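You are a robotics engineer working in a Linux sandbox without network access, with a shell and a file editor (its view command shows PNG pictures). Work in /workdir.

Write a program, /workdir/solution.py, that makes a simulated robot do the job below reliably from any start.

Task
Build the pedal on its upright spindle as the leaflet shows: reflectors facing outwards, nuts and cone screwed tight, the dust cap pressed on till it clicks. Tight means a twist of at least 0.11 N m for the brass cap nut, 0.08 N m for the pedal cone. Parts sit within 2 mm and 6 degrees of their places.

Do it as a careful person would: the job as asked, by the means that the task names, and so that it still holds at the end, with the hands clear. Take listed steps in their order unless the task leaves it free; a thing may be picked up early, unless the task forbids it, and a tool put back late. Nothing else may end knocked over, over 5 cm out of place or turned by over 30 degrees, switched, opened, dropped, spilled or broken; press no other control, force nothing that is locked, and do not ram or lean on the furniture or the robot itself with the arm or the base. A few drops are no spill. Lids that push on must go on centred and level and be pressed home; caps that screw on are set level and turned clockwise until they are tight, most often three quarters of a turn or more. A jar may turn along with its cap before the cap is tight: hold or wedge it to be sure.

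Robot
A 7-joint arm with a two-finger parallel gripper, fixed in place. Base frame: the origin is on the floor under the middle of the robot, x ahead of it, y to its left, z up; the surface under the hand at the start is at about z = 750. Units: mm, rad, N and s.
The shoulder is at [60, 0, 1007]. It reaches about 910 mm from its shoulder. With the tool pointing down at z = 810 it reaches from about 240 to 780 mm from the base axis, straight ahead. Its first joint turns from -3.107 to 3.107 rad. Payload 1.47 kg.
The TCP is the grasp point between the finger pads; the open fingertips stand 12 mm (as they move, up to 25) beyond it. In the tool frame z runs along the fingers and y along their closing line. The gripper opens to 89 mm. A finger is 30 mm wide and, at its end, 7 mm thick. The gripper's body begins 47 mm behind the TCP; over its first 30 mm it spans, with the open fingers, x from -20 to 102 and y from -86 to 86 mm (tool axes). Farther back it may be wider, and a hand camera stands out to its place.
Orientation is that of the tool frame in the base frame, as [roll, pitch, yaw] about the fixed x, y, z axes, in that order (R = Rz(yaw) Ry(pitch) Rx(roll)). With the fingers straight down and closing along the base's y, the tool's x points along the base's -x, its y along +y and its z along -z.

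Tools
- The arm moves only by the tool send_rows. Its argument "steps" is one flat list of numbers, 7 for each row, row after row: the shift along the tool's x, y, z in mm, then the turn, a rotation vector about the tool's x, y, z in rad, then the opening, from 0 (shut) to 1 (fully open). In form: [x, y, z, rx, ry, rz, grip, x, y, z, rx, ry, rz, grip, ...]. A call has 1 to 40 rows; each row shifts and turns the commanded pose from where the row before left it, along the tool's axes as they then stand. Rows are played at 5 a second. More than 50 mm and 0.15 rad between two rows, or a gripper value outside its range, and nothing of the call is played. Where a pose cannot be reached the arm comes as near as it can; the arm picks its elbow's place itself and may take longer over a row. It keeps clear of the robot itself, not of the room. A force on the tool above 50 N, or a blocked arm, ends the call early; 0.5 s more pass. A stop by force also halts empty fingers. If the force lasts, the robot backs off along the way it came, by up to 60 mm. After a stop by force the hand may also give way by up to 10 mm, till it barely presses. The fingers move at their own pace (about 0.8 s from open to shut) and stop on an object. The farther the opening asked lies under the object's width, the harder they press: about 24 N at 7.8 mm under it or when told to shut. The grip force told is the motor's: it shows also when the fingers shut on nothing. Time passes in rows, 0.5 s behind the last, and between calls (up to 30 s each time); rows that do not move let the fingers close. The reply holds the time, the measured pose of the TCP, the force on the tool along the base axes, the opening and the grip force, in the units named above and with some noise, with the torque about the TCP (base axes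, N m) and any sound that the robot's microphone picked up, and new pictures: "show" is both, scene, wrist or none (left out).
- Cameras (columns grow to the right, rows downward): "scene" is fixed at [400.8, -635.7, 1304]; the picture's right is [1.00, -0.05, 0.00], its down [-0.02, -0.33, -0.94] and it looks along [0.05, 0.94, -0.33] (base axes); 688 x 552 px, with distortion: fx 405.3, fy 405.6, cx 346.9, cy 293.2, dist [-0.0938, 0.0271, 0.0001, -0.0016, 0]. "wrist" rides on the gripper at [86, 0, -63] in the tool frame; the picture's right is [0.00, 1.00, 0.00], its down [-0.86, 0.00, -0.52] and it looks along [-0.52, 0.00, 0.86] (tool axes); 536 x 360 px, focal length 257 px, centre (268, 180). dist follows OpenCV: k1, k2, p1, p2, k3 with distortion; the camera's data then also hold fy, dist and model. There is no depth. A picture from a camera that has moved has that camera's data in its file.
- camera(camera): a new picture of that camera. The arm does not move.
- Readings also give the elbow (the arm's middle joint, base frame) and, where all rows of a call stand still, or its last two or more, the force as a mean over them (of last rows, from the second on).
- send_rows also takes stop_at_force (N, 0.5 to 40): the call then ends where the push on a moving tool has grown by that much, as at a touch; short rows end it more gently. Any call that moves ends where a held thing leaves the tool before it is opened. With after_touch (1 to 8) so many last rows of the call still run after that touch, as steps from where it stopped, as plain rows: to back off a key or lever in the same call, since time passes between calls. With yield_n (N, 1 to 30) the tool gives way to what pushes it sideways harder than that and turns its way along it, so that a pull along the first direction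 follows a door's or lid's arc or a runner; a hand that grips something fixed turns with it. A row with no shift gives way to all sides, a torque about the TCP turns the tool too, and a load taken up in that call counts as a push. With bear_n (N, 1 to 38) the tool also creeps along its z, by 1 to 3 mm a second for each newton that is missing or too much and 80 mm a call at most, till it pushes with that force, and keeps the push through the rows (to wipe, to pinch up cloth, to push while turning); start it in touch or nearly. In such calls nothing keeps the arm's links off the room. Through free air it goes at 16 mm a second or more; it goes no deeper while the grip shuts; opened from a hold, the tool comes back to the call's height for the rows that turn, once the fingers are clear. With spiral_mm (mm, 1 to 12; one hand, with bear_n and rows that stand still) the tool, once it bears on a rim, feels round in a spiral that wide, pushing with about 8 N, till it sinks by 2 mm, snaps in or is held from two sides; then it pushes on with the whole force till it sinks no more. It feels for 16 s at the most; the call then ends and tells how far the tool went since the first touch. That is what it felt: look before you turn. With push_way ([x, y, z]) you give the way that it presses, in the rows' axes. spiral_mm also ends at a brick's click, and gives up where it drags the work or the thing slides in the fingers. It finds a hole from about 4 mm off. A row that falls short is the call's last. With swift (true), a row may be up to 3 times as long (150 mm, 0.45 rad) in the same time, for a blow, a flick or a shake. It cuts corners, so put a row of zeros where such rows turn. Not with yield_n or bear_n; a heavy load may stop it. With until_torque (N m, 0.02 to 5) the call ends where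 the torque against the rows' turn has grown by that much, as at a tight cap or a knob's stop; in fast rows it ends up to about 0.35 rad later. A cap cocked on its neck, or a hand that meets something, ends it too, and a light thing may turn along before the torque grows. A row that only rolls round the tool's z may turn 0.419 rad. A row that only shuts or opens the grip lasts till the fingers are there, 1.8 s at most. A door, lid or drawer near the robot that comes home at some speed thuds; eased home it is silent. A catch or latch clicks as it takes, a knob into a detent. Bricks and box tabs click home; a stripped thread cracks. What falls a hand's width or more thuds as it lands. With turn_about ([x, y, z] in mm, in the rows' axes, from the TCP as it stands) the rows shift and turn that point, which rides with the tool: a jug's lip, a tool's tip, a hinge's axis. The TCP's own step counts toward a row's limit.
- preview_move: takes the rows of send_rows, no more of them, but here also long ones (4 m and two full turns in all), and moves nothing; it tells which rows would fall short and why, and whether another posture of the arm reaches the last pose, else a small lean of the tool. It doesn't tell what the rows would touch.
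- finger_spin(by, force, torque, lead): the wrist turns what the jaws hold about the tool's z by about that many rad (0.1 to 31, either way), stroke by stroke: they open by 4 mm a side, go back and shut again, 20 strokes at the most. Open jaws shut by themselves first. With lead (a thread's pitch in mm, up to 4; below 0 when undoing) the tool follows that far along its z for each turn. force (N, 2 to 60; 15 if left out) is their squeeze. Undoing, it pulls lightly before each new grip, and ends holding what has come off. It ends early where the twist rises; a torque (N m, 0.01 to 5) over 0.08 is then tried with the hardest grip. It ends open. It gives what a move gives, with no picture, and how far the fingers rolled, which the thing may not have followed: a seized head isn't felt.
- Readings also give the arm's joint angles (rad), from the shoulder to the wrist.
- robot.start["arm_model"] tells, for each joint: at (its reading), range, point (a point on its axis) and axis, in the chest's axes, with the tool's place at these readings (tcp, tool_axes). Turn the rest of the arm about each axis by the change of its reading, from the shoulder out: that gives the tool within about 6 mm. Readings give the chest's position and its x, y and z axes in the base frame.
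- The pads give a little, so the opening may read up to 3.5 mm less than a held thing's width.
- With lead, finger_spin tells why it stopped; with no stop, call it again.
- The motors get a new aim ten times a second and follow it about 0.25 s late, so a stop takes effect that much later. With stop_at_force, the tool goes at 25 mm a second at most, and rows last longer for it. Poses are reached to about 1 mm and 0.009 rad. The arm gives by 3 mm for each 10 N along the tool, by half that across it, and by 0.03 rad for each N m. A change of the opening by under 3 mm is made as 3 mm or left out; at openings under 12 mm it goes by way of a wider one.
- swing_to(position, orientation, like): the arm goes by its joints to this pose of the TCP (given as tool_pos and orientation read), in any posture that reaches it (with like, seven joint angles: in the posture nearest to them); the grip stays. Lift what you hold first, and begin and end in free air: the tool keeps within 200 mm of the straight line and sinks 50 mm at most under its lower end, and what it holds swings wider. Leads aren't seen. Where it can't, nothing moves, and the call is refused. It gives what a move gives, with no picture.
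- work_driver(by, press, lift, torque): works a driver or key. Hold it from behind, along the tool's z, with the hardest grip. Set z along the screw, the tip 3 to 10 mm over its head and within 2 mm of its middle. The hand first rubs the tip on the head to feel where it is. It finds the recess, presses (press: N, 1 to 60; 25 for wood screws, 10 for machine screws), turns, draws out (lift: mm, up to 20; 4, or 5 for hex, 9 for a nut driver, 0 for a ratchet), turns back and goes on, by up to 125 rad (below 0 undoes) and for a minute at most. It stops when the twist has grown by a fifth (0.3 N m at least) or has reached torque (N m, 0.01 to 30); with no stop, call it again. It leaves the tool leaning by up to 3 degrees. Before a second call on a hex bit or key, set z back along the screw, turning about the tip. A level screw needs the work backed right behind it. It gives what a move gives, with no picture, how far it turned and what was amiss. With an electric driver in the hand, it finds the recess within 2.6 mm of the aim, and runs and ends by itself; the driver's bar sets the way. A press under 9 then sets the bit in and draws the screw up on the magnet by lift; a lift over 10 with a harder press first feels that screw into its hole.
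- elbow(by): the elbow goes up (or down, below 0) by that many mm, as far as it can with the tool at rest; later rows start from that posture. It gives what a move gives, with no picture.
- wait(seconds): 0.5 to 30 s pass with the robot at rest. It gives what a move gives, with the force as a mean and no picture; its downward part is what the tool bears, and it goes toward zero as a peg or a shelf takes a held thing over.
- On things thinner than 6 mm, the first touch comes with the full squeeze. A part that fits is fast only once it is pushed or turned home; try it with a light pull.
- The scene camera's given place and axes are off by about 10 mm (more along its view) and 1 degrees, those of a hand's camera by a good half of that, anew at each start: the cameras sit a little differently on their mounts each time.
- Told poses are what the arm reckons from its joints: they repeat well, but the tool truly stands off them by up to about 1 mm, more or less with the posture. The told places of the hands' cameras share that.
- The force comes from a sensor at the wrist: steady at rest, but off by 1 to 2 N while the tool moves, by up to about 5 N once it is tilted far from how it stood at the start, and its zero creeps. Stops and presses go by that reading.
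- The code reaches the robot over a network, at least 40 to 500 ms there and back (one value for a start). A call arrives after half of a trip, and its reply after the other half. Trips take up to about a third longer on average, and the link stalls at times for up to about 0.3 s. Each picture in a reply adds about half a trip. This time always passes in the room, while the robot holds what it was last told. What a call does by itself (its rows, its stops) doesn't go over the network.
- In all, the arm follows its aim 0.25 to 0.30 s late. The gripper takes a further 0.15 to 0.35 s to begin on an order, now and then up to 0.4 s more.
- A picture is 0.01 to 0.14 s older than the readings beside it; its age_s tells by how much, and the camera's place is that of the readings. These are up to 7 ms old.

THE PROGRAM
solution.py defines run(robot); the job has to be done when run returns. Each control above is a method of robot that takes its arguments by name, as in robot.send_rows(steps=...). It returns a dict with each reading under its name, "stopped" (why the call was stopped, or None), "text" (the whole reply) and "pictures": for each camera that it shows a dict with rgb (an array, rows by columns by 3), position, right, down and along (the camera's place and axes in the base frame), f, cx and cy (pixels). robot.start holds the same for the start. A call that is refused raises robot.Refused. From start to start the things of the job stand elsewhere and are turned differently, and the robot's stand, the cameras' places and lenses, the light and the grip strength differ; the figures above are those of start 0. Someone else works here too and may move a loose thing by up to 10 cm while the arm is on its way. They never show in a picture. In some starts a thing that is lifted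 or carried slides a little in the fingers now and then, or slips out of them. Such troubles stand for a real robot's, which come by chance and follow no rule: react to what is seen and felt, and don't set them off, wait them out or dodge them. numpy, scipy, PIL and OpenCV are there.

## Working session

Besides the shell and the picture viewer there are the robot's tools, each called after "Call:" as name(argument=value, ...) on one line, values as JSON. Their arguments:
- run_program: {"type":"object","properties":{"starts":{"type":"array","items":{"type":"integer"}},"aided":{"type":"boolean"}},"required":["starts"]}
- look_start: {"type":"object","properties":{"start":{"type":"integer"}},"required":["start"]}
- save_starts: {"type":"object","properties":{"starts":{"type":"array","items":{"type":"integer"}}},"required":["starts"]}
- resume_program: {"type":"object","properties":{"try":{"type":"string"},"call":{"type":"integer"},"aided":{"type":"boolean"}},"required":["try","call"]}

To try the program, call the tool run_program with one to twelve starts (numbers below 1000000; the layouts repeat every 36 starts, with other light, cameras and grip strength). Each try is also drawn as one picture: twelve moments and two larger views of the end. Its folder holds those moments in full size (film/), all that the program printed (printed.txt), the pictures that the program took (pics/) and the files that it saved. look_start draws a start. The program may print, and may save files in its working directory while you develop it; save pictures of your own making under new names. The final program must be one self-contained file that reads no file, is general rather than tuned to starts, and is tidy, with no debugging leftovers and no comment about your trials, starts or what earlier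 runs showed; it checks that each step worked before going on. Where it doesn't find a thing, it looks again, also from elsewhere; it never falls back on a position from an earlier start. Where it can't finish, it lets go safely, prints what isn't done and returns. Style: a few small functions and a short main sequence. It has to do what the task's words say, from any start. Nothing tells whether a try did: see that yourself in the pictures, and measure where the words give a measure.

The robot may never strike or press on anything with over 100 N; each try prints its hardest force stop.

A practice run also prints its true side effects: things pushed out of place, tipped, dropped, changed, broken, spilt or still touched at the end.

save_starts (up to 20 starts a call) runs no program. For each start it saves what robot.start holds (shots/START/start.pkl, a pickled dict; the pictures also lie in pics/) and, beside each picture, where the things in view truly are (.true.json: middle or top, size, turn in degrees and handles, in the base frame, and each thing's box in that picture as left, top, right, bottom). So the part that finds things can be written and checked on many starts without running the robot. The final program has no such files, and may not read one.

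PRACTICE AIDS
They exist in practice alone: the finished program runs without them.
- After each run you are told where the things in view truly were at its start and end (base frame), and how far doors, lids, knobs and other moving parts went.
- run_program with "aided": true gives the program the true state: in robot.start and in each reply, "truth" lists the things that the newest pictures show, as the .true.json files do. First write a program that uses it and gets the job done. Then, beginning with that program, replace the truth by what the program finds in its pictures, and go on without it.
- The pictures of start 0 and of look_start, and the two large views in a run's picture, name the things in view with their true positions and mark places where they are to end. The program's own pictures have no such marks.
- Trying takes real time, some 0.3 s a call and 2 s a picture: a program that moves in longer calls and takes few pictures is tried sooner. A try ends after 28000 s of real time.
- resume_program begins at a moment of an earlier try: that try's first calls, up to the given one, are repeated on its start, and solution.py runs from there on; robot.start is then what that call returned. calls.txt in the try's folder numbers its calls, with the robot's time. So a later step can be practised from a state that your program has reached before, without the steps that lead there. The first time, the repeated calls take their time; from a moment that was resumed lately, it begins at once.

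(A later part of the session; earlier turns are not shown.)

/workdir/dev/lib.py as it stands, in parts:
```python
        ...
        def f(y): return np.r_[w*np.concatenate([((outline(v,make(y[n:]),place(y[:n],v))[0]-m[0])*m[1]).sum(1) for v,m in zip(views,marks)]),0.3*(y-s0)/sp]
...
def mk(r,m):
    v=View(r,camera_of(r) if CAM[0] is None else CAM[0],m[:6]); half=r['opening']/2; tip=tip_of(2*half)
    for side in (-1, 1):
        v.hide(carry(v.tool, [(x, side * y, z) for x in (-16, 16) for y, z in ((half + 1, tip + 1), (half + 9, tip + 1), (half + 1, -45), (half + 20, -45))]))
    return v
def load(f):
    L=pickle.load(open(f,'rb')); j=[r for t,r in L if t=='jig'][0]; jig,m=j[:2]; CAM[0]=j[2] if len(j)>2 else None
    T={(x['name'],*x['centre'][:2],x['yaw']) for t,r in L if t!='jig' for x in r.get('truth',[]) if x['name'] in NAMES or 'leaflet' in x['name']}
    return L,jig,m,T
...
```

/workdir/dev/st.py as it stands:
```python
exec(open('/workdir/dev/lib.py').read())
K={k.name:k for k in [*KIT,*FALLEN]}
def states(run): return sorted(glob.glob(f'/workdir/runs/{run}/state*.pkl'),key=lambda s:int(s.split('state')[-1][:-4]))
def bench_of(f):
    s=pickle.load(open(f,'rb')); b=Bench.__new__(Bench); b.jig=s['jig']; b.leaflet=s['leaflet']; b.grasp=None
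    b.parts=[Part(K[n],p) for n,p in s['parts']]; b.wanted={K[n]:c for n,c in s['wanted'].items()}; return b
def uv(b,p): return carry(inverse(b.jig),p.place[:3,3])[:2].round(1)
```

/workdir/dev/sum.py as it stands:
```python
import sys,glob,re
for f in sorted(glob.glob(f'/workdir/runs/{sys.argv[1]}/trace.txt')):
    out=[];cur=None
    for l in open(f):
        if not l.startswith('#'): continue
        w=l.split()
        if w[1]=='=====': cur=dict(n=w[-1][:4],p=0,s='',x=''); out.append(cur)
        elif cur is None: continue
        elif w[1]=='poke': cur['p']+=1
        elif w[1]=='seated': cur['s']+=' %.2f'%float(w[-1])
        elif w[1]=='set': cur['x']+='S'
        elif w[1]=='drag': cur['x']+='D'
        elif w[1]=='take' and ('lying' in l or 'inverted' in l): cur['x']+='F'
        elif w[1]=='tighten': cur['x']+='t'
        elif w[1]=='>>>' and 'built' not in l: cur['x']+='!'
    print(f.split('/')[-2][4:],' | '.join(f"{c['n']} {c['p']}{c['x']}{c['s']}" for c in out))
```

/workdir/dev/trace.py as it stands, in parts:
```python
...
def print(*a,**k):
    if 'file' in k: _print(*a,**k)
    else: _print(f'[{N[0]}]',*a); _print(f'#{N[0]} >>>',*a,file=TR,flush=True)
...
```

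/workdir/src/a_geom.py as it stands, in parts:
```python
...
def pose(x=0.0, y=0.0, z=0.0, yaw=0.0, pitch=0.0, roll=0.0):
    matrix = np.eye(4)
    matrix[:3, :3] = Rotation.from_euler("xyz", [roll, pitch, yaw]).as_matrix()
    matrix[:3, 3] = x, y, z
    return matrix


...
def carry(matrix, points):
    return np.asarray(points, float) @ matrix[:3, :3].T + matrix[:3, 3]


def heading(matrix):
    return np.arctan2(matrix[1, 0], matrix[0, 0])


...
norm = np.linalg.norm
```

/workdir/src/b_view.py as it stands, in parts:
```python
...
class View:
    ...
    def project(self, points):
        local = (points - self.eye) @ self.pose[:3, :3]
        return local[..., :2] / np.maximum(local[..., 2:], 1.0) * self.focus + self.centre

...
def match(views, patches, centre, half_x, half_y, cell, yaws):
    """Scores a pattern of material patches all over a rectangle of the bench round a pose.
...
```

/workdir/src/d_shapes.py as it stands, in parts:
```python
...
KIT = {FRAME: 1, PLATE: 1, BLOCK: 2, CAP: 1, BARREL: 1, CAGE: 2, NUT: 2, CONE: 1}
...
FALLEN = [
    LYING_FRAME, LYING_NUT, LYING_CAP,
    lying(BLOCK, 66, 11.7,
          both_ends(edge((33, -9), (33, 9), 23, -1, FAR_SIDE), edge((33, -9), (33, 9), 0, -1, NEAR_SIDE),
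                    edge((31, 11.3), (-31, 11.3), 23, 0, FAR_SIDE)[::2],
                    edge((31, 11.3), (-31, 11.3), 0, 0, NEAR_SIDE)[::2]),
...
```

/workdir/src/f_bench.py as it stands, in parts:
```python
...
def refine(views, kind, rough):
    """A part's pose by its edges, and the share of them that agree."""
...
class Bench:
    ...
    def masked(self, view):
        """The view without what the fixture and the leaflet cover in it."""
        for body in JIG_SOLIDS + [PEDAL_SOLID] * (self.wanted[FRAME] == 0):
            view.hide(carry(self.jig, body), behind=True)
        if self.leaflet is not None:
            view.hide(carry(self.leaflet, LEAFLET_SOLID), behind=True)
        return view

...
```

Call:
run_program(starts=[62,63,64,65,66,67,68,69,70,71,88,90], aided=true)

```text
start 62: the program ran to its end; ended at 1412 s after 649 calls; force stops 0; side effects: none; picture: runs/043_start62/film.png
truly, at the start (base frame, mm): pedal ball cage middle [418.0, 158.0, 753.0], turned -39.0 degrees; pedal frame middle [314.0, 417.0, 791.0], turned 75.0 degrees; pedal barrel middle [204.0, 544.0, 778.0], turned 144.0 degrees; rubber pedal block middle [447.0, 382.0, 783.0], turned -3.0 degrees; rubber pedal block middle [143.0, 422.0, 783.0], turned 166.0 degrees; pedal end plate middle [330.0, 252.0, 756.0], turned -151.0 degrees; pedal ball cage middle [677.0, 100.0, 753.0], turned -46.0 degrees; brass cap nut middle [632.0, 190.0, 756.0], turned -92.0 degrees; brass cap nut middle [395.0, 414.0, 756.0], turned 162.0 degrees; pedal cone middle [478.0, 173.0, 755.0], turned -7.0 degrees; pedal dust cap middle [603.0, 278.0, 766.0], turned -101.0 degrees
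truly, at the end (base frame, mm): pedal frame middle [474.0, 290.0, 827.0], turned -46.0 degrees; pedal barrel middle [474.0, 290.0, 827.0], turned 26.0 degrees; rubber pedal block middle [452.0, 313.0, 823.0], turned 135.0 degrees; rubber pedal block middle [496.0, 267.0, 823.0], turned -45.0 degrees; pedal end plate middle [474.0, 290.0, 862.0], turned 134.0 degrees; brass cap nut middle [452.0, 312.0, 866.0], turned -168.0 degrees; brass cap nut middle [496.0, 268.0, 866.0], turned -132.0 degrees; pedal dust cap middle [474.0, 290.0, 876.0], turned -147.0 degrees; pedal leaflet middle [653.0, 469.0, 883.0], turned -45.0 degrees
[157] Looking again: the part slipped out of the fingers.
[275] Looking again: the part slipped out of the fingers.
[381] Looking again: the part is no longer where it stood.
[646] The pedal is built.

start 63: the program ran to its end; ended at 1171 s after 451 calls; force stops 0; side effects: none; picture: runs/043_start63/film.png
truly, at the start (base frame, mm): pedal ball cage middle [191.0, 574.0, 753.0], turned -128.0 degrees; pedal frame middle [490.0, 136.0, 791.0], turned 82.0 degrees; pedal barrel middle [307.0, 574.0, 778.0], turned -80.0 degrees; rubber pedal block middle [299.0, 443.0, 783.0], turned 21.0 degrees; rubber pedal block middle [386.0, 197.0, 783.0], turned -6.0 degrees; pedal end plate middle [523.0, 255.0, 756.0], turned 74.0 degrees; pedal ball cage middle [214.0, 370.0, 753.0], turned 0.0 degrees; brass cap nut middle [565.0, 95.0, 756.0], turned 135.0 degrees; brass cap nut middle [358.0, 443.0, 756.0], turned -72.0 degrees; pedal cone middle [643.0, 194.0, 755.0], turned -50.0 degrees; pedal dust cap middle [588.0, 166.0, 766.0], turned -127.0 degrees
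truly, at the end (base frame, mm): pedal frame middle [403.0, 290.0, 827.0], turned 135.0 degrees; pedal barrel middle [403.0, 290.0, 827.0], turned 177.0 degrees; rubber pedal block middle [426.0, 268.0, 823.0], turned -46.0 degrees; rubber pedal block middle [381.0, 313.0, 823.0], turned 135.0 degrees; pedal end plate middle [403.0, 290.0, 862.0], turned 134.0 degrees; brass cap nut middle [425.0, 268.0, 866.0], turned -123.0 degrees; brass cap nut middle [381.0, 312.0, 866.0], turned 161.0 degrees; pedal dust cap middle [403.0, 290.0, 876.0], turned 174.0 degrees; pedal leaflet middle [609.0, 429.0, 883.0], turned -42.0 degrees
[448] The pedal is built.

start 64: the program ran to its end; ended at 1145 s after 528 calls; force stops 0; side effects: none; picture: runs/043_start64/film.png
truly, at the start (base frame, mm): pedal ball cage middle [574.0, -23.0, 753.0], turned 93.0 degrees; pedal frame middle [752.0, -152.0, 791.0], turned -81.0 degrees; pedal barrel middle [753.0, -1.0, 778.0], turned 86.0 degrees; rubber pedal block middle [609.0, 177.0, 783.0], turned 136.0 degrees; rubber pedal block middle [621.0, 36.0, 783.0], turned 25.0 degrees; pedal end plate middle [611.0, -389.0, 756.0], turned -131.0 degrees; pedal ball cage middle [690.0, -443.0, 753.0], turned 58.0 degrees; brass cap nut middle [531.0, -50.0, 756.0], turned -41.0 degrees; brass cap nut middle [682.0, -199.0, 756.0], turned -60.0 degrees; pedal cone middle [705.0, -48.0, 755.0], turned -81.0 degrees; pedal dust cap middle [709.0, -264.0, 766.0], turned 67.0 degrees
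truly, at the end (base frame, mm): pedal frame middle [640.0, -80.0, 827.0], turned -91.0 degrees; pedal barrel middle [640.0, -80.0, 827.0], turned -48.0 degrees; rubber pedal block middle [640.0, -112.0, 823.0], turned -91.0 degrees; rubber pedal block middle [641.0, -49.0, 823.0], turned 89.0 degrees; pedal end plate middle [640.0, -80.0, 862.0], turned 89.0 degrees; brass cap nut middle [641.0, -49.0, 866.0], turned -173.0 degrees; brass cap nut middle [640.0, -111.0, 866.0], turned 23.0 degrees; pedal dust cap middle [640.0, -80.0, 876.0], turned -8.0 degrees; pedal leaflet middle [894.0, -80.0, 883.0], turned -90.0 degrees
truly, parts that move: light switch rocker turns from -7 (shut) to 7 (open) degrees: 7 at the start, 7 to 7 on the way, 7 at the end
[525] The pedal is built.

start 65: the program ran to its end; ended at 1439 s after 649 calls; force stops 0; side effects: none; picture: runs/043_start65/film.png
truly, at the start (base frame, mm): pedal ball cage middle [491.0, 276.0, 753.0], turned -41.0 degrees; pedal frame middle [359.0, 198.0, 791.0], turned -130.0 degrees; pedal barrel middle [306.0, 471.0, 778.0], turned -124.0 degrees; rubber pedal block middle [245.0, 275.0, 783.0], turned 54.0 degrees; rubber pedal block middle [360.0, 354.0, 783.0], turned -4.0 degrees; pedal end plate middle [635.0, -86.0, 756.0], turned -105.0 degrees; pedal ball cage middle [607.0, 196.0, 753.0], turned -74.0 degrees; brass cap nut middle [468.0, 92.0, 756.0], turned -24.0 degrees; brass cap nut middle [520.0, 78.0, 756.0], turned -152.0 degrees; pedal cone middle [620.0, 16.0, 755.0], turned -59.0 degrees; pedal dust cap middle [719.0, 137.0, 766.0], turned 103.0 degrees
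truly, at the end (base frame, mm): pedal frame middle [509.0, 184.0, 827.0], turned -46.0 degrees; pedal barrel middle [509.0, 184.0, 827.0], turned 130.0 degrees; rubber pedal block middle [532.0, 161.0, 823.0], turned -45.0 degrees; rubber pedal block middle [488.0, 207.0, 823.0], turned 134.0 degrees; pedal end plate middle [509.0, 184.0, 862.0], turned 134.0 degrees; brass cap nut middle [488.0, 206.0, 866.0], turned -92.0 degrees; brass cap nut middle [531.0, 162.0, 866.0], turned -37.0 degrees; pedal dust cap middle [509.0, 184.0, 876.0], turned -178.0 degrees; pedal leaflet middle [689.0, 363.0, 883.0], turned -45.0 degrees
truly, parts that move: light switch rocker turns from -7 (shut) to 7 (open) degrees: 7 at the start, 7 to 7 on the way, 7 at the end
[441] Looking again: the part slipped out of the fingers.
[504] Looking again: the part slipped out of the fingers.
[646] The pedal is built.

start 66: the program ran to its end; ended at 1362 s after 596 calls; force stops 0; side effects: none; picture: runs/043_start66/film.png
truly, at the start (base frame, mm): pedal frame middle [414.0, 412.0, 791.0], turned 23.0 degrees; pedal barrel middle [345.0, 315.0, 778.0], turned -66.0 degrees; rubber pedal block middle [345.0, 504.0, 783.0], turned 137.0 degrees; rubber pedal block middle [222.0, 476.0, 783.0], turned -128.0 degrees; pedal end plate middle [657.0, 218.0, 756.0], turned 127.0 degrees; pedal ball cage middle [554.0, 356.0, 753.0], turned -150.0 degrees; brass cap nut middle [548.0, 250.0, 756.0], turned 31.0 degrees; brass cap nut middle [745.0, 290.0, 756.0], turned -6.0 degrees; pedal cone middle [317.0, 233.0, 755.0], turned 1.0 degrees; pedal dust cap middle [471.0, 182.0, 766.0], turned 152.0 degrees
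truly, at the end (base frame, mm): pedal frame middle [439.0, 325.0, 827.0], turned -45.0 degrees; pedal barrel middle [439.0, 325.0, 827.0], turned -171.0 degrees; rubber pedal block middle [416.0, 348.0, 823.0], turned 134.0 degrees; rubber pedal block middle [461.0, 303.0, 823.0], turned -45.0 degrees; pedal end plate middle [439.0, 325.0, 862.0], turned 135.0 degrees; brass cap nut middle [417.0, 347.0, 866.0], turned -53.0 degrees; brass cap nut middle [461.0, 303.0, 866.0], turned 0.0 degrees; pedal dust cap middle [439.0, 325.0, 876.0], turned 77.0 degrees; pedal leaflet middle [611.0, 512.0, 883.0], turned -44.0 degrees
truly, parts that move: light switch rocker turns from -7 (shut) to 7 (open) degrees: 7 at the start, 7 to 7 on the way, 7 at the end
[593] The pedal is built.

start 67: the program ran to its end; ended at 1724 s after 742 calls; force stops 0; side effects: none; picture: runs/043_start67/film.png
truly, at the start (base frame, mm): pedal ball cage middle [400.0, 460.0, 753.0], turned -116.0 degrees; pedal frame middle [347.0, 227.0, 791.0], turned -167.0 degrees; pedal barrel middle [384.0, 323.0, 778.0], turned 45.0 degrees; rubber pedal block middle [277.0, 552.0, 783.0], turned 169.0 degrees; rubber pedal block middle [229.0, 400.0, 783.0], turned -139.0 degrees; pedal end plate middle [629.0, 46.0, 756.0], turned 120.0 degrees; pedal ball cage middle [498.0, 395.0, 753.0], turned -143.0 degrees; brass cap nut middle [654.0, 139.0, 756.0], turned 65.0 degrees; brass cap nut middle [466.0, 132.0, 756.0], turned 138.0 degrees; pedal cone middle [740.0, 286.0, 755.0], turned -137.0 degrees; pedal dust cap middle [460.0, 221.0, 766.0], turned -51.0 degrees; pedal leaflet middle [554.0, 550.0, 883.0], turned -45.0 degrees
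truly, at the end (base frame, mm): pedal frame middle [403.0, 361.0, 827.0], turned 134.0 degrees; pedal barrel middle [403.0, 361.0, 827.0], turned 180.0 degrees; rubber pedal block middle [425.0, 338.0, 823.0], turned -46.0 degrees; rubber pedal block middle [381.0, 383.0, 823.0], turned 134.0 degrees; pedal end plate middle [403.0, 361.0, 862.0], turned -46.0 degrees; brass cap nut middle [425.0, 339.0, 866.0], turned 135.0 degrees; brass cap nut middle [381.0, 383.0, 866.0], turned 73.0 degrees; pedal dust cap middle [403.0, 361.0, 876.0], turned 127.0 degrees; pedal leaflet middle [553.0, 551.0, 883.0], turned -45.0 degrees
[314] Looking again: the part is no longer where it stood.
[348] Looking again: the part slipped out of the fingers.
[559] Looking again: the part slipped out of the fingers.
[633] Looking again: the part slipped out of the fingers.
[739] The pedal is built.

start 68: the program ran to its end; ended at 1188 s after 542 calls; force stops 0; side effects: none; picture: runs/043_start68/film.png
truly, at the start (base frame, mm): pedal ball cage middle [375.0, 443.0, 753.0], turned 176.0 degrees; pedal frame middle [595.0, 325.0, 791.0], turned -94.0 degrees; pedal barrel middle [166.0, 510.0, 778.0], turned 177.0 degrees; rubber pedal block middle [244.0, 682.0, 783.0], turned -84.0 degrees; rubber pedal block middle [403.0, 574.0, 783.0], turned 9.0 degrees; pedal end plate middle [480.0, 208.0, 756.0], turned -135.0 degrees; pedal ball cage middle [450.0, 452.0, 753.0], turned -111.0 degrees; brass cap nut middle [276.0, 339.0, 756.0], turned 176.0 degrees; brass cap nut middle [351.0, 329.0, 756.0], turned 163.0 degrees; pedal cone middle [424.0, 283.0, 755.0], turned 173.0 degrees; pedal dust cap middle [514.0, 285.0, 766.0], turned -25.0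 degrees
truly, at the end (base frame, mm): pedal frame middle [439.0, 396.0, 827.0], turned -45.0 degrees; pedal barrel middle [439.0, 396.0, 827.0], turned -123.0 degrees; rubber pedal block middle [461.0, 374.0, 823.0], turned -46.0 degrees; rubber pedal block middle [417.0, 419.0, 823.0], turned 135.0 degrees; pedal end plate middle [439.0, 396.0, 862.0], turned -46.0 degrees; brass cap nut middle [460.0, 374.0, 866.0], turned -124.0 degrees; brass cap nut middle [417.0, 418.0, 866.0], turned -37.0 degrees; pedal dust cap middle [439.0, 396.0, 876.0], turned 80.0 degrees; pedal leaflet middle [631.0, 557.0, 883.0], turned -44.0 degrees
[539] The pedal is built.

start 69: the program ran to its end; ended at 982 s after 443 calls; force stops 0; side effects: none; picture: runs/043_start69/film.png
truly, at the start (base frame, mm): pedal ball cage middle [654.0, 228.0, 753.0], turned 23.0 degrees; pedal frame middle [450.0, 368.0, 791.0], turned -168.0 degrees; pedal barrel middle [382.0, 391.0, 778.0], turned -50.0 degrees; rubber pedal block middle [353.0, 483.0, 783.0], turned -75.0 degrees; rubber pedal block middle [382.0, 171.0, 783.0], turned 129.0 degrees; pedal end plate middle [574.0, 31.0, 756.0], turned -19.0 degrees; pedal ball cage middle [540.0, 217.0, 753.0], turned 46.0 degrees; brass cap nut middle [689.0, 29.0, 756.0], turned 87.0 degrees; brass cap nut middle [493.0, 175.0, 756.0], turned 170.0 degrees; pedal cone middle [581.0, 146.0, 755.0], turned -28.0 degrees; pedal dust cap middle [518.0, 102.0, 766.0], turned 125.0 degrees
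truly, at the end (base frame, mm): pedal frame middle [474.0, 290.0, 827.0], turned 134.0 degrees; pedal barrel middle [474.0, 290.0, 827.0], turned -155.0 degrees; rubber pedal block middle [496.0, 268.0, 823.0], turned -47.0 degrees; rubber pedal block middle [452.0, 313.0, 823.0], turned 134.0 degrees; pedal end plate middle [474.0, 290.0, 862.0], turned -46.0 degrees; brass cap nut middle [496.0, 268.0, 866.0], turned -145.0 degrees; brass cap nut middle [452.0, 312.0, 866.0], turned 101.0 degrees; pedal dust cap middle [474.0, 290.0, 876.0], turned 64.0 degrees; pedal leaflet middle [642.0, 467.0, 883.0], turned -47.0 degrees
truly, parts that move: light switch rocker turns from -7 (shut) to 7 (open) degrees: 7 at the start, 7 to 7 on the way, 7 at the end
[440] The pedal is built.

start 70: the program ran to its end; ended at 1636 s after 795 calls; force stops 0; side effects: none; picture: runs/043_start70/film.png
truly, at the start (base frame, mm): pedal ball cage middle [598.0, 242.0, 753.0], turned 96.0 degrees; pedal frame middle [543.0, 209.0, 791.0], turned 115.0 degrees; pedal barrel middle [403.0, 151.0, 778.0], turned 175.0 degrees; rubber pedal block middle [422.0, 262.0, 783.0], turned 55.0 degrees; rubber pedal block middle [285.0, 539.0, 783.0], turned 15.0 degrees; pedal end plate middle [623.0, 109.0, 756.0], turned -70.0 degrees; pedal ball cage middle [709.0, 53.0, 753.0], turned 58.0 degrees; brass cap nut middle [540.0, 131.0, 756.0], turned 115.0 degrees; brass cap nut middle [346.0, 323.0, 756.0], turned 111.0 degrees; pedal cone middle [482.0, 60.0, 755.0], turned -35.0 degrees; pedal dust cap middle [467.0, 127.0, 766.0], turned 178.0 degrees; pedal leaflet middle [644.0, 482.0, 883.0], turned -44.0 degrees
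truly, at the end (base frame, mm): pedal frame middle [474.0, 290.0, 827.0], turned 136.0 degrees; pedal barrel middle [474.0, 290.0, 827.0], turned 100.0 degrees; rubber pedal block middle [451.0, 312.0, 823.0], turned 135.0 degrees; rubber pedal block middle [497.0, 268.0, 823.0], turned -44.0 degrees; pedal end plate middle [474.0, 290.0, 862.0], turned -45.0 degrees; brass cap nut middle [496.0, 268.0, 866.0], turned -148.0 degrees; brass cap nut middle [452.0, 312.0, 866.0], turned 15.0 degrees; pedal dust cap middle [474.0, 290.0, 876.0], turned 116.0 degrees; pedal leaflet middle [644.0, 482.0, 883.0], turned -44.0 degrees
[448] Looking again: the part slipped out of the fingers.
[491] Looking again: the part slipped out of the fingers.
[541] Looking again: the ball cage was not found.
[585] Looking again: the ball cage was not found.
[631] Looking again: the ball cage was not found.
[792] The pedal is built.

start 71: the program ran to its end; ended at 1378 s after 557 calls; force stops 0; side effects: none; picture: runs/043_start71/film.png
truly, at the start (base frame, mm): pedal ball cage middle [379.0, 273.0, 753.0], turned -77.0 degrees; pedal frame middle [213.0, 542.0, 791.0], turned -8.0 degrees; pedal barrel middle [563.0, 389.0, 778.0], turned -165.0 degrees; rubber pedal block middle [356.0, 492.0, 783.0], turned -128.0 degrees; rubber pedal block middle [285.0, 370.0, 783.0], turned -5.0 degrees; pedal end plate middle [908.0, 22.0, 756.0], turned 43.0 degrees; pedal ball cage middle [682.0, 195.0, 753.0], turned 141.0 degrees; brass cap nut middle [448.0, 250.0, 756.0], turned 36.0 degrees; brass cap nut middle [448.0, 190.0, 756.0], turned -124.0 degrees; pedal cone middle [833.0, 114.0, 755.0], turned -147.0 degrees; pedal dust cap middle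 [766.0, 148.0, 766.0], turned -120.0 degrees
truly, at the end (base frame, mm): pedal frame middle [545.0, 290.0, 827.0], turned -46.0 degrees; rubber pedal block middle [567.0, 267.0, 823.0], turned -47.0 degrees; rubber pedal block middle [523.0, 312.0, 823.0], turned 134.0 degrees; pedal end plate middle [545.0, 290.0, 862.0], turned -46.0 degrees; brass cap nut middle [523.0, 312.0, 866.0], turned -99.0 degrees; brass cap nut middle [566.0, 268.0, 866.0], turned -29.0 degrees; pedal dust cap middle [545.0, 290.0, 876.0], turned 162.0 degrees; pedal leaflet middle [741.0, 442.0, 883.0], turned -47.0 degrees
[140] Looking again: the part slipped out of the fingers.
[554] The pedal is built.

start 88: the program ran to its end; ended at 1223 s after 522 calls; force stops 0; side effects: none; picture: runs/043_start88/film.png
truly, at the start (base frame, mm): pedal ball cage middle [129.0, -329.0, 753.0], turned 157.0 degrees; pedal frame middle [418.0, -26.0, 791.0], turned 78.0 degrees; pedal barrel middle [375.0, -257.0, 778.0], turned 88.0 degrees; rubber pedal block middle [322.0, -196.0, 783.0], turned 178.0 degrees; rubber pedal block middle [441.0, -261.0, 783.0], turned 154.0 degrees; pedal end plate middle [292.0, -286.0, 756.0], turned -160.0 degrees; pedal ball cage middle [302.0, -480.0, 753.0], turned 70.0 degrees; brass cap nut middle [311.0, -388.0, 756.0], turned 76.0 degrees; brass cap nut middle [362.0, -424.0, 756.0], turned -100.0 degrees; pedal cone middle [225.0, -477.0, 755.0], turned -57.0 degrees; pedal dust cap middle [19.0, -580.0, 766.0], turned -58.0 degrees; pedal leaflet middle [433.0, -537.0, 883.0], turned -135.0 degrees
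truly, at the end (base frame, mm): pedal frame middle [255.0, -368.0, 827.0], turned 44.0 degrees; pedal barrel middle [255.0, -368.0, 827.0], turned -21.0 degrees; rubber pedal block middle [277.0, -346.0, 823.0], turned 44.0 degrees; rubber pedal block middle [232.0, -390.0, 823.0], turned -136.0 degrees; pedal end plate middle [255.0, -368.0, 862.0], turned 44.0 degrees; brass cap nut middle [233.0, -390.0, 866.0], turned -174.0 degrees; brass cap nut middle [277.0, -346.0, 866.0], turned -122.0 degrees; pedal dust cap middle [255.0, -368.0, 876.0], turned -103.0 degrees; pedal leaflet middle [433.0, -537.0, 883.0], turned -135.0 degrees
[519] The pedal is built.

start 90: the program ran to its end; ended at 1240 s after 489 calls; force stops 0; side effects: none; picture: runs/043_start90/film.png
truly, at the start (base frame, mm): pedal ball cage middle [465.0, 160.0, 753.0], turned -149.0 degrees; pedal frame middle [359.0, 455.0, 791.0], turned 84.0 degrees; pedal barrel middle [540.0, 442.0, 778.0], turned 4.0 degrees; rubber pedal block middle [434.0, 533.0, 783.0], turned -45.0 degrees; rubber pedal block middle [410.0, 307.0, 783.0], turned 153.0 degrees; pedal end plate middle [716.0, 239.0, 756.0], turned -2.0 degrees; pedal ball cage middle [567.0, 346.0, 753.0], turned 37.0 degrees; brass cap nut middle [463.0, 234.0, 756.0], turned 104.0 degrees; brass cap nut middle [631.0, 161.0, 756.0], turned -78.0 degrees; pedal cone middle [523.0, 158.0, 755.0], turned -4.0 degrees; pedal dust cap middle [718.0, 129.0, 766.0], turned -14.0 degrees
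truly, at the end (base frame, mm): pedal frame middle [545.0, 290.0, 827.0], turned 134.0 degrees; pedal barrel middle [545.0, 290.0, 827.0], turned -27.0 degrees; rubber pedal block middle [567.0, 267.0, 823.0], turned -47.0 degrees; rubber pedal block middle [523.0, 313.0, 823.0], turned 135.0 degrees; pedal end plate middle [545.0, 290.0, 862.0], turned -46.0 degrees; brass cap nut middle [523.0, 312.0, 866.0], turned 56.0 degrees; brass cap nut middle [566.0, 268.0, 866.0], turned 26.0 degrees; pedal dust cap middle [545.0, 290.0, 876.0], turned -74.0 degrees; pedal leaflet middle [687.0, 489.0, 883.0], turned -47.0 degrees
[486] The pedal is built.
```

```bash
cd /workdir; python3 dev/sum.py '043_*'
```

```text
start62 cage 1 0.48 | fram 1S!FSFS 0.65 | barr 2 0.74 | bloc 1! 0.50 | bloc 1 0.39 | plat 1 0.51 | nut 1!tt 0.56 | nut 1t 0.56 | cage 1 0.49 | cone 1t 0.37 | cap 1 0.75
start63 cage 1 0.48 | fram 1 0.65 | barr 2 0.70 | bloc 1 0.45 | bloc 1 0.48 | plat 1 0.46 | nut 1t 0.62 | nut 1t 0.66 | cage 1 0.62 | cone 1t 0.47 | cap 1 0.84
start64 cage 1 0.52 | fram 1SS 0.67 | barr 1 0.65 | bloc 1 0.54 | bloc 1 0.41 | plat 1 0.42 | nut 1t 0.62 | nut 1t 0.72 | cage 1S 0.49 | cone 2t 0.50 | cap 1 0.81
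start65 cage 1 0.59 | fram 1 0.73 | barr 1 0.76 | bloc 1 0.49 | bloc 1 0.51 | plat 2 0.51 | nut 1t 0.62 | nut 1t 0.75 | cage 1 0.55 | cone 2t 0.48 | cap 1!FS!FSFSFSFS 0.05 0.04 0.82
start66 cage 1 0.37 | fram 1 0.64 | barr 1 0.55 | bloc 3 0.38 | bloc 1 0.33 | plat 2 0.48 | nut 1tt 0.58 | nut 1Stttt 0.58 | cage 1 0.49 | cone 1t 0.56 | cap 1 0.50
start67 cage 1 0.59 | fram 1S 0.70 | barr 1 0.69 | bloc 1 0.52 | bloc 1 0.52 | plat 1 0.50 | nut 1t 0.79 | nut 1!!FStt 0.85 | cage 1 0.56 | cone 1St 0.53 | cap 1!DFSF!FSFS 0.82
start68 cage 1 0.64 | fram 1DS 0.71 | barr 1 0.76 | bloc 1 0.49 | bloc 1S 0.47 | plat 1 0.50 | nut 1tt 0.82 | nut 1t 0.68 | cage 1 0.58 | cone 1t 0.46 | cap 1 0.88
start69 cage 1 0.55 | fram 1 0.67 | barr 1 0.64 | bloc 1 0.44 | bloc 1 0.52 | plat 1 0.50 | nut 1t 0.75 | nut 1t 0.80 | cage 1 0.45 | cone 1t 0.33 | cap 1 0.80
start70 cage 1 0.39 | fram 1S 0.59 | barr 1 0.64 | bloc 1 0.43 | bloc 1 0.50 | plat 3 0.39 | nut 1tt 0.44 | nut 1tttt 0.43 | cage 1!!!!!FS 0.00 0.49 | cone 2t 0.45 | cap 1 0.85
start71 cage 2 0.48 | fram 1! 0.67 | barr 1 0.66 | bloc 1 0.46 | bloc 1 0.51 | plat 1S 0.50 | nut 1t 0.52 | nut 1t 0.57 | cage 1 0.56 | cone 1St 0.49 | cap 1S 0.81
start88 cage 1 0.41 | fram 2DSS 0.61 | barr 1 0.50 | bloc 1 0.40 | bloc 2 0.36 | plat 4 0.34 | nut 1t 0.62 | nut 1t 0.60 | cage 1 0.58 | cone 2t 0.54 | cap 1 0.78
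start90 cage 1 0.60 | fram 1DS 0.74 | barr 1 0.84 | bloc 1 0.42 | bloc 2 0.38 | plat 1 0.49 | nut 1t 0.78 | nut 1t 0.76 | cage 1 0.52 | cone 1t 0.42 | cap 1 0.81
```

```bash
cd /workdir && for s in 62:150:290 65:430:650 67:340:400 67:550:740 70:440:700; do IFS=: read r a b <<< "$s"; echo == $r; awk -v a=$a -v b=$b '{n=$1; sub("#","",n)} n+0>=a && n+0<=b' runs/043_start$r/trace.txt | grep -E "^#[0-9]+ (inspect|take|drag|set down|>>>|seated)|left the tool" | sed 's/np.float64//; s/array//; s/  */ /g; s/ F .*heard/ heard/; s/\([0-9]\.[0-9][0-9]\)[0-9]*/\1/g' | cut -c1-120; done; grep -h tighten runs/043_start*/trace.txt runs/040_start*/trace.txt| grep "^#" | awk '{printf "%s:%s ", $3,$4} END{print ""}'
```

```text
== 62
#152 take frame [-23.9 203.42 0. ] lean -0.0 14.0 True
#157 >>> Looking again: the part slipped out of the fingers.
158 grip<let_go<persist 3 t376.3 r507 [-24.1 203.7 169.5] y-1.05 F [0.4 0.4 0. ] Tz 0.0 w 56.4 0.0 stopped in row 1: the
#182 inspect [-36.4 143.6 0. ] ('lying frame', ([-36.93, 145.35, 0. ]), (2.38))
#184 take lying frame [-36.93 145.35 0. ] lean 0.0 14.0 False
#192 set down [-0.28 -0.1 0.1 ]
#202 inspect [-40. 250. 0.] ('lying frame', ([-40.17, 249.73, 0. ]), (1.05))
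#206 take lying frame [-40.17 249.73 0. ] lean 0.95 5.0 False
#217 set down [-0.04 -0.01 -0.16]
#227 inspect [-20. 250. 0.] ('frame', ([-20.69, 249.49, 0. ]), (-0.00))
#229 take frame [-20.69 249.49 0. ] lean 0.0 14.0 True
#246 seated frame 0.76 0.84 0.64
#249 take barrel [-12.21 370.43 0. ] lean 0.0 14 True
#268 seated barrel 0.82 0.89 0.74
#270 take rubber block [ -80.05 -210.35 0. ] lean -0.0 14.0 True
275 take<fetch<put_on 3 t648.5 r771 [ -80.2 -209.7 158.9] y-0.79 F [ 0.6 0.7 -0.5] Tz 0.0 w 13.6 0.0 stopped in row 3: t
#275 >>> Looking again: the part slipped out of the fingers.
== 65
435 travel<bring<seat_part 6 t981.2 r1452 [ 20.1 -34.7 189.2] y-1.42 heard: thud | stopped in row 5: the held thing left
#441 seated dust cap 0.14 0.33 0.05
#441 >>> Looking again: the part slipped out of the fingers.
#466 inspect [ 41. -347. 0.] ('lying dust cap', ([ 40.33, -347.94, 0. ]), (0.28))
#470 take lying dust cap [ 40.33 -347.94 0. ] lean 0.95 14.0 False
#480 set down [ 0.05 -0.01 -0.31]
#489 inspect [ -80. -170. 0.] ('dust cap', ([ -79.78, -169.93, 0. ]), (0.0))
#491 take dust cap [ -79.78 -169.93 0. ] lean 0.0 14.0 True
498 travel<bring<seat_part 6 t1115.0 r1552 [-21.3 -46.7 188.2] y-1.36 heard: thud | stopped in row 5: the held thing lef
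#504 seated dust cap 0.12 0.34 0.04
#504 >>> Looking again: the part slipped out of the fingers.
#529 inspect [ 77. -179. 0.] ('lying dust cap', ([ 77.01, -180.71, 0. ]), (3.05))
#531 take lying dust cap [ 77.01 -180.71 0. ] lean 0.0 14.0 False
#539 set down [ 0.3 -0.26 -0. ]
#549 inspect [ -80. -170. 0.] ('lying dust cap', ([ -78.06, -168.58, 0. ]), (3.11))
#551 take lying dust cap [ -78.06 -168.58 0. ] lean -0.6 14.0 False
#560 set down [-0.15 -0.25 3.56]
#572 inspect [ -80. -170. 0.] ('inverted dust cap', ([ -79.86, -170.49, 0. ]), (0.0))
#574 take inverted dust cap [ -79.86 -170.49 0. ] lean -0.6 14.0 False
#583 set down [-0.1 -0.05 -0.3 ]
#595 inspect [ -80. -170. 0.] ('lying dust cap', ([ -80.06, -170.55, 0. ]), (-3.14))
#597 take lying dust cap [ -80.06 -170.55 0. ] lean -0.6 14.0 False
#606 set down [ 0.85 -1.31 0.34]
#617 inspect [ -80. -170. 0.] ('dust cap', ([ -80.12, -171.21, 0. ]), (0.0))
#619 take dust cap [ -80.12 -171.21 0. ] lean 0.0 14.0 True
#646 seated dust cap 0.81 1.0 0.81
#646 >>> The pedal is built.
== 67
#341 inspect [ -49. -333. 0.] ('cap nut', ([ -49.12, -332.57, 0. ]), (0.0))
#343 take cap nut [ -49.12 -332.57 0. ] lean 0.0 14.0 True
348 take<fetch<put_on 3 t838.8 r1105 [ -56.3 -327.7 118. ] y-0.52 F [-0.1 -0.1 0.2] Tz 0.02 w 4.9 0.0 stopped in row 3: 
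#348 >>> Looking again: the part slipped out of the fingers.
#375 inspect [ 1. -291. 0.] ('lying cap nut', ([ 1.1, -291. , 0. ]), (-2.38))
#377 take lying cap nut [ 1.1 -291. 0. ] lean 0.0 14.0 False
#385 set down [-0.39 0.96 6.8 ]
#395 inspect [ -80. -270. 0.] ('cap nut', ([ -86.32, -261.8 , 0. ]), (0.0))
#397 take cap nut [ -86.32 -261.8 0. ] lean 0.0 14.0 True
== 67
#552 seated cone 0.56 0.93 0.52
#554 take dust cap [ -57.77 -139. 0. ] lean 0.0 14.0 True
559 take<fetch<put_on 3 t1319.6 r1725 [ -58.2 -139.3 128.3] y-0.26 F [-0.1 -0. 1.1] Tz 0.02 w 20.3 0.1 stopped in row 3:
#559 >>> Looking again: the part slipped out of the fingers.
#585 inspect [-63. -33. 0.] ('lying dust cap', ([-66.21, -29.85, 0. ]), (-0.69))
#585 drag lying dust cap [-1. -0. 0.] -2.61 [ 0. 0. 54.86]
#600 inspect [-100.21 -29.91 0. ] ('lying dust cap', ([-89.45, -30.75, 0. ]), (-0.70))
#603 take lying dust cap [-89.45 -30.75 0. ] lean -0.6 14.0 False
#612 set down [ 0.29 -0.41 3.71]
#625 inspect [ -60. -170. 0.] ('inverted dust cap', ([ -60.65, -170.26, 0. ]), (0.0))
#627 take inverted dust cap [ -60.65 -170.26 0. ] lean -0.6 14.0 False
633 travel<set_down<tip_over 11 t1494.8 r1833 [ -72.3 -167.5 264.2] y-0.27 heard: thud | stopped in row 10: the held thi
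#633 >>> Looking again: the part slipped out of the fingers.
#661 inspect [ 167. -199. 0.] ('inverted dust cap', ([ 165.19, -197.41, 0. ]), (0.0))
#664 take inverted dust cap [ 165.19 -197.41 0. ] lean -0.6 14.0 False
#674 set down [-0.4 -0.44 -0.17]
#685 inspect [ -60. -170. 0.] ('lying dust cap', ([ -59.39, -164.66, 0. ]), (-2.61))
#687 take lying dust cap [ -59.39 -164.66 0. ] lean -0.6 14.0 False
#696 set down [0.22 0.48 0.3 ]
#709 inspect [ -60. -170. 0.] ('dust cap', ([ -59.34, -170.34, 0. ]), (0.0))
#711 take dust cap [ -59.34 -170.34 0. ] lean 0.0 14.0 True
#739 seated dust cap 0.82 1.0 0.82
#739 >>> The pedal is built.
== 70
#440 seated second cap nut 0.43 1.0 0.43
#442 take ball cage [ -0.66 -333.57 0. ] lean 0.0 14.0 True
448 take<fetch<put_on 2 t925.3 r1531 [ -0.7 -333.5 176.9] y-0.79 heard: thud | stopped in row 2: the held thing left the
#448 >>> Looking again: the part slipped out of the fingers.
#475 inspect [ -5. -335. 0.] ('ball cage', ([ -4.35, -335.07, 0. ]), (0.0))
#477 take ball cage [ -4.35 -335.07 0. ] lean 0.0 14.0 True
484 travel<bring<seat_part 9 t994.7 r1577 [ -1.6 -105.8 176.1] y-1.32 heard: thud | stopped in row 7: the held thing lef
#491 seated upper ball cage 0.23 0.0 0.0
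#491 >>> Looking again: the part slipped out of the fingers.
#517 inspect [-184.6 -576.6 0. ] None
#525 inspect [-144.6 -110.6 0. ] None
#532 inspect [-26.6 -50.6 0. ] None
#541 inspect [-120.6 595.4 0. ] None
#541 >>> Looking again: the ball cage was not found.
#565 inspect [-190.6 -554.6 0. ] None
#573 inspect [ 33.4 -122.6 0. ] None
#585 inspect [247.4 593.4 0. ] None
#585 >>> Looking again: the ball cage was not found.
#611 inspect [-188.6 -548.6 0. ] None
#621 inspect [129.4 -20.6 0. ] None
#631 inspect [227.4 597.4 0. ] None
#631 >>> Looking again: the ball cage was not found.
#661 inspect [-184.6 -576.6 0. ] None
#669 inspect [-144.6 -110.6 0. ] None
#677 inspect [ 33.4 -122.6 0. ] ('lying ball cage', ([ 32.85, -123.07, 0. ]), (1.73))
#680 take lying ball cage [ 32.85 -123.07 0. ] lean -0.6 14.0 False
#689 set down [ 0.22 -0.81 -0.98]
#700 inspect [ 0. -170. 0.] ('ball cage', ([ -6.2 , -174.45, 0. ]), (0.0))
8:0.007 17:0.166 17:0.165 8:0.12 17:0.174 17:0.179 8:0.16 17:0.202 17:0.181 8:0.141 17:0.155 17:0.172 8:0.2 15:0.037 17:0.158 6:0.021 17:0.147 18:0.145 19:0.152 8:0.13 17:0.164 7:0.027 17:0.17 8:0.13 18:0.153 19:0.168 17:0.165 8:0.129 17:0.158 17:0.163 8:0.12 16:0.027 17:0.157 5:0.025 9:0.026 11:0.018 17:0.136 8:0.12 17:0.154 17:0.164 8:0.15 17:0.168 17:0.16 8:0.13 17:0.177 17:0.16 8:0.179 8:0.015 17:0.165 7:0.027 17:0.19 8:0.155 10:0.027 13:0.023 17:0.142 18:0.17 8:0.024 11:0.022 17:0.139 18:0.157 4:0.01 8:0.13 8:0.023 17:0.166 10:0.015 17:0.165 17:0.17 18:0.155 8:0.009 17:0.14 18:0.157 8:0.15 7:0.018 15:0.015 17:0.214 13:0.023 17:0.2 8:0.128 8:0.02 17:0.169 8:0.023 17:0.164 8:0.113 13:0.03 18:0.18 0:0.021 6:0.025 12:0.04 17:0.184 8:0.121 6:0.022 17:0.177 4:0.029 16:0.027 18:0.175 8:0.123 
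```

```bash
cd /workdir && cat > dev/ins.py <<'F'
exec(open('/workdir/dev/st.py').read())
from PIL import Image
_C={}
def inspection(run,n):
    if run not in _C: _C[run]=(load(f'/workdir/runs/{run}/log.pkl'),CAM[0])
    (L,jig,m,T),CAM[0]=_C[run]
    rs=[r for t,r in L if t!='jig' and r['n']<=n][-3:]
    l=[l for l in open(f'/workdir/runs/{run}/trace.txt') if l.startswith(f'#{n} inspect')][0]
    at=jig@pose(*np.array(re.search(r'\[(.*?)\]',l)[1].split(),float)); at=pose(*at[:3,3])
    b=bench_of([f for f in states(run) if int(f.split('state')[-1][:-4])<=max(n,130)][-1])
    V=[b.masked(mk(r,m)) for r in rs]
    tr=[x for r in rs for x in r.get('truth',[]) if norm(at[:2,3]-x['centre'][:2])<25]
    return b,V,at,tr[:1]
def crop(v,at,h=30,size=160):
    q=v.project(carry(at,[0,0,10])); x0=int(np.clip(q[0]-h,0,536-2*h)); y0=int(np.clip(q[1]-h,0,360-2*h))
    im=np.clip(255*(v.rgb[y0:y0+2*h,x0:x0+2*h]/255)**0.8,0,255).astype(np.uint8)
    return cv2.resize(im,(size,size),interpolation=cv2.INTER_CUBIC)
def sheet(ims,n):
    while len(ims)%n: ims.append(ims[0]*0)
    Image.fromarray(np.vstack([np.hstack(ims[i:i+n]) for i in range(0,len(ims),n)])).save('/workdir/pics/a.png')
F
cat > dev/t_x.py <<'F'
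exec(open('/workdir/dev/ins.py').read())
ims=[]
for run,n in [('043_start65',466),('043_start65',529),('043_start65',549),('043_start65',595),('043_start67',585),('043_start67',600),('043_start67',685),('043_start70',573),('043_start70',677),('043_start67',375),('043_start65',572),('043_start65',617)]:
    b,V,at,tr=inspection(run,n); res=[]
    for kind in [*KIT,*FALLEN]:
        for score,rough in match(V,kind.patches,at,16,16,1,kind.turns)[:1]:
            if score>0.55:
                found,share=refine(V,kind,rough); res.append((score*share,score,share,kind,found))
    res.sort(key=lambda r:-r[0])
    print(run,n,tr and (tr[0]['yaw'],tr[0]['tilt']),' | '.join(f"{k.name} {a:.2f} {s:.2f} y{np.degrees(heading(p)):.0f}" for m,a,s,k,p in res[:3]))
    ims+=[crop(v,at,26) for v in V]
sheet(ims,9)
F
python3 dev/t_x.py
```

```text
043_start65 466 (107.0, 90) lying dust cap 1.00 0.74 y16 | dust cap 0.97 0.32 y0 | inverted dust cap 0.92 0.27 y0
043_start65 529 (-95.0, 90) lying dust cap 1.00 0.79 y175 | dust cap 0.96 0.39 y0 | inverted dust cap 0.91 0.29 y0
043_start65 549 (-91.0, 90) lying dust cap 1.00 0.77 y179 | dust cap 0.96 0.39 y0 | lying ball cage 0.70 0.51 y176
043_start65 595 (-90.0, 90) lying dust cap 1.00 0.78 y-180 | dust cap 0.97 0.44 y0 | lying ball cage 0.68 0.53 y88
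043_start67 585 (50.0, 90) lying dust cap 0.99 0.79 y-40 | dust cap 0.92 0.48 y0 | lying ball cage 0.69 0.48 y50
043_start67 600 (50.0, 90) lying dust cap 0.99 0.77 y-41 | dust cap 0.93 0.40 y0 | lying ball cage 0.69 0.46 y49
043_start67 685 (-60.0, 90) lying dust cap 0.99 0.78 y-150 | dust cap 0.96 0.46 y0 | inverted dust cap 0.92 0.33 y0
043_start70 573 (-171.0, 90) lying ball cage 0.80 0.48 y106 | cap nut 0.62 0.40 y0
043_start70 677 (-171.0, 90) lying ball cage 0.81 0.60 y99 | cap nut 0.66 0.45 y0 | lying cap nut 0.59 0.46 y-75
043_start67 375 (133.0, 90) lying cap nut 0.99 0.81 y-137 | cap nut 0.98 0.56 y0 | lying ball cage 0.98 0.52 y116
043_start65 572 (-41.0, 180) inverted dust cap 0.99 0.85 y0 | dust cap 0.99 0.61 y0 | lying dust cap 0.97 0.39 y-142
043_start65 617 (-136.0, 0) dust cap 1.00 1.00 y0 | inverted dust cap 0.99 0.44 y0 | lying dust cap 0.99 0.31 y94
```

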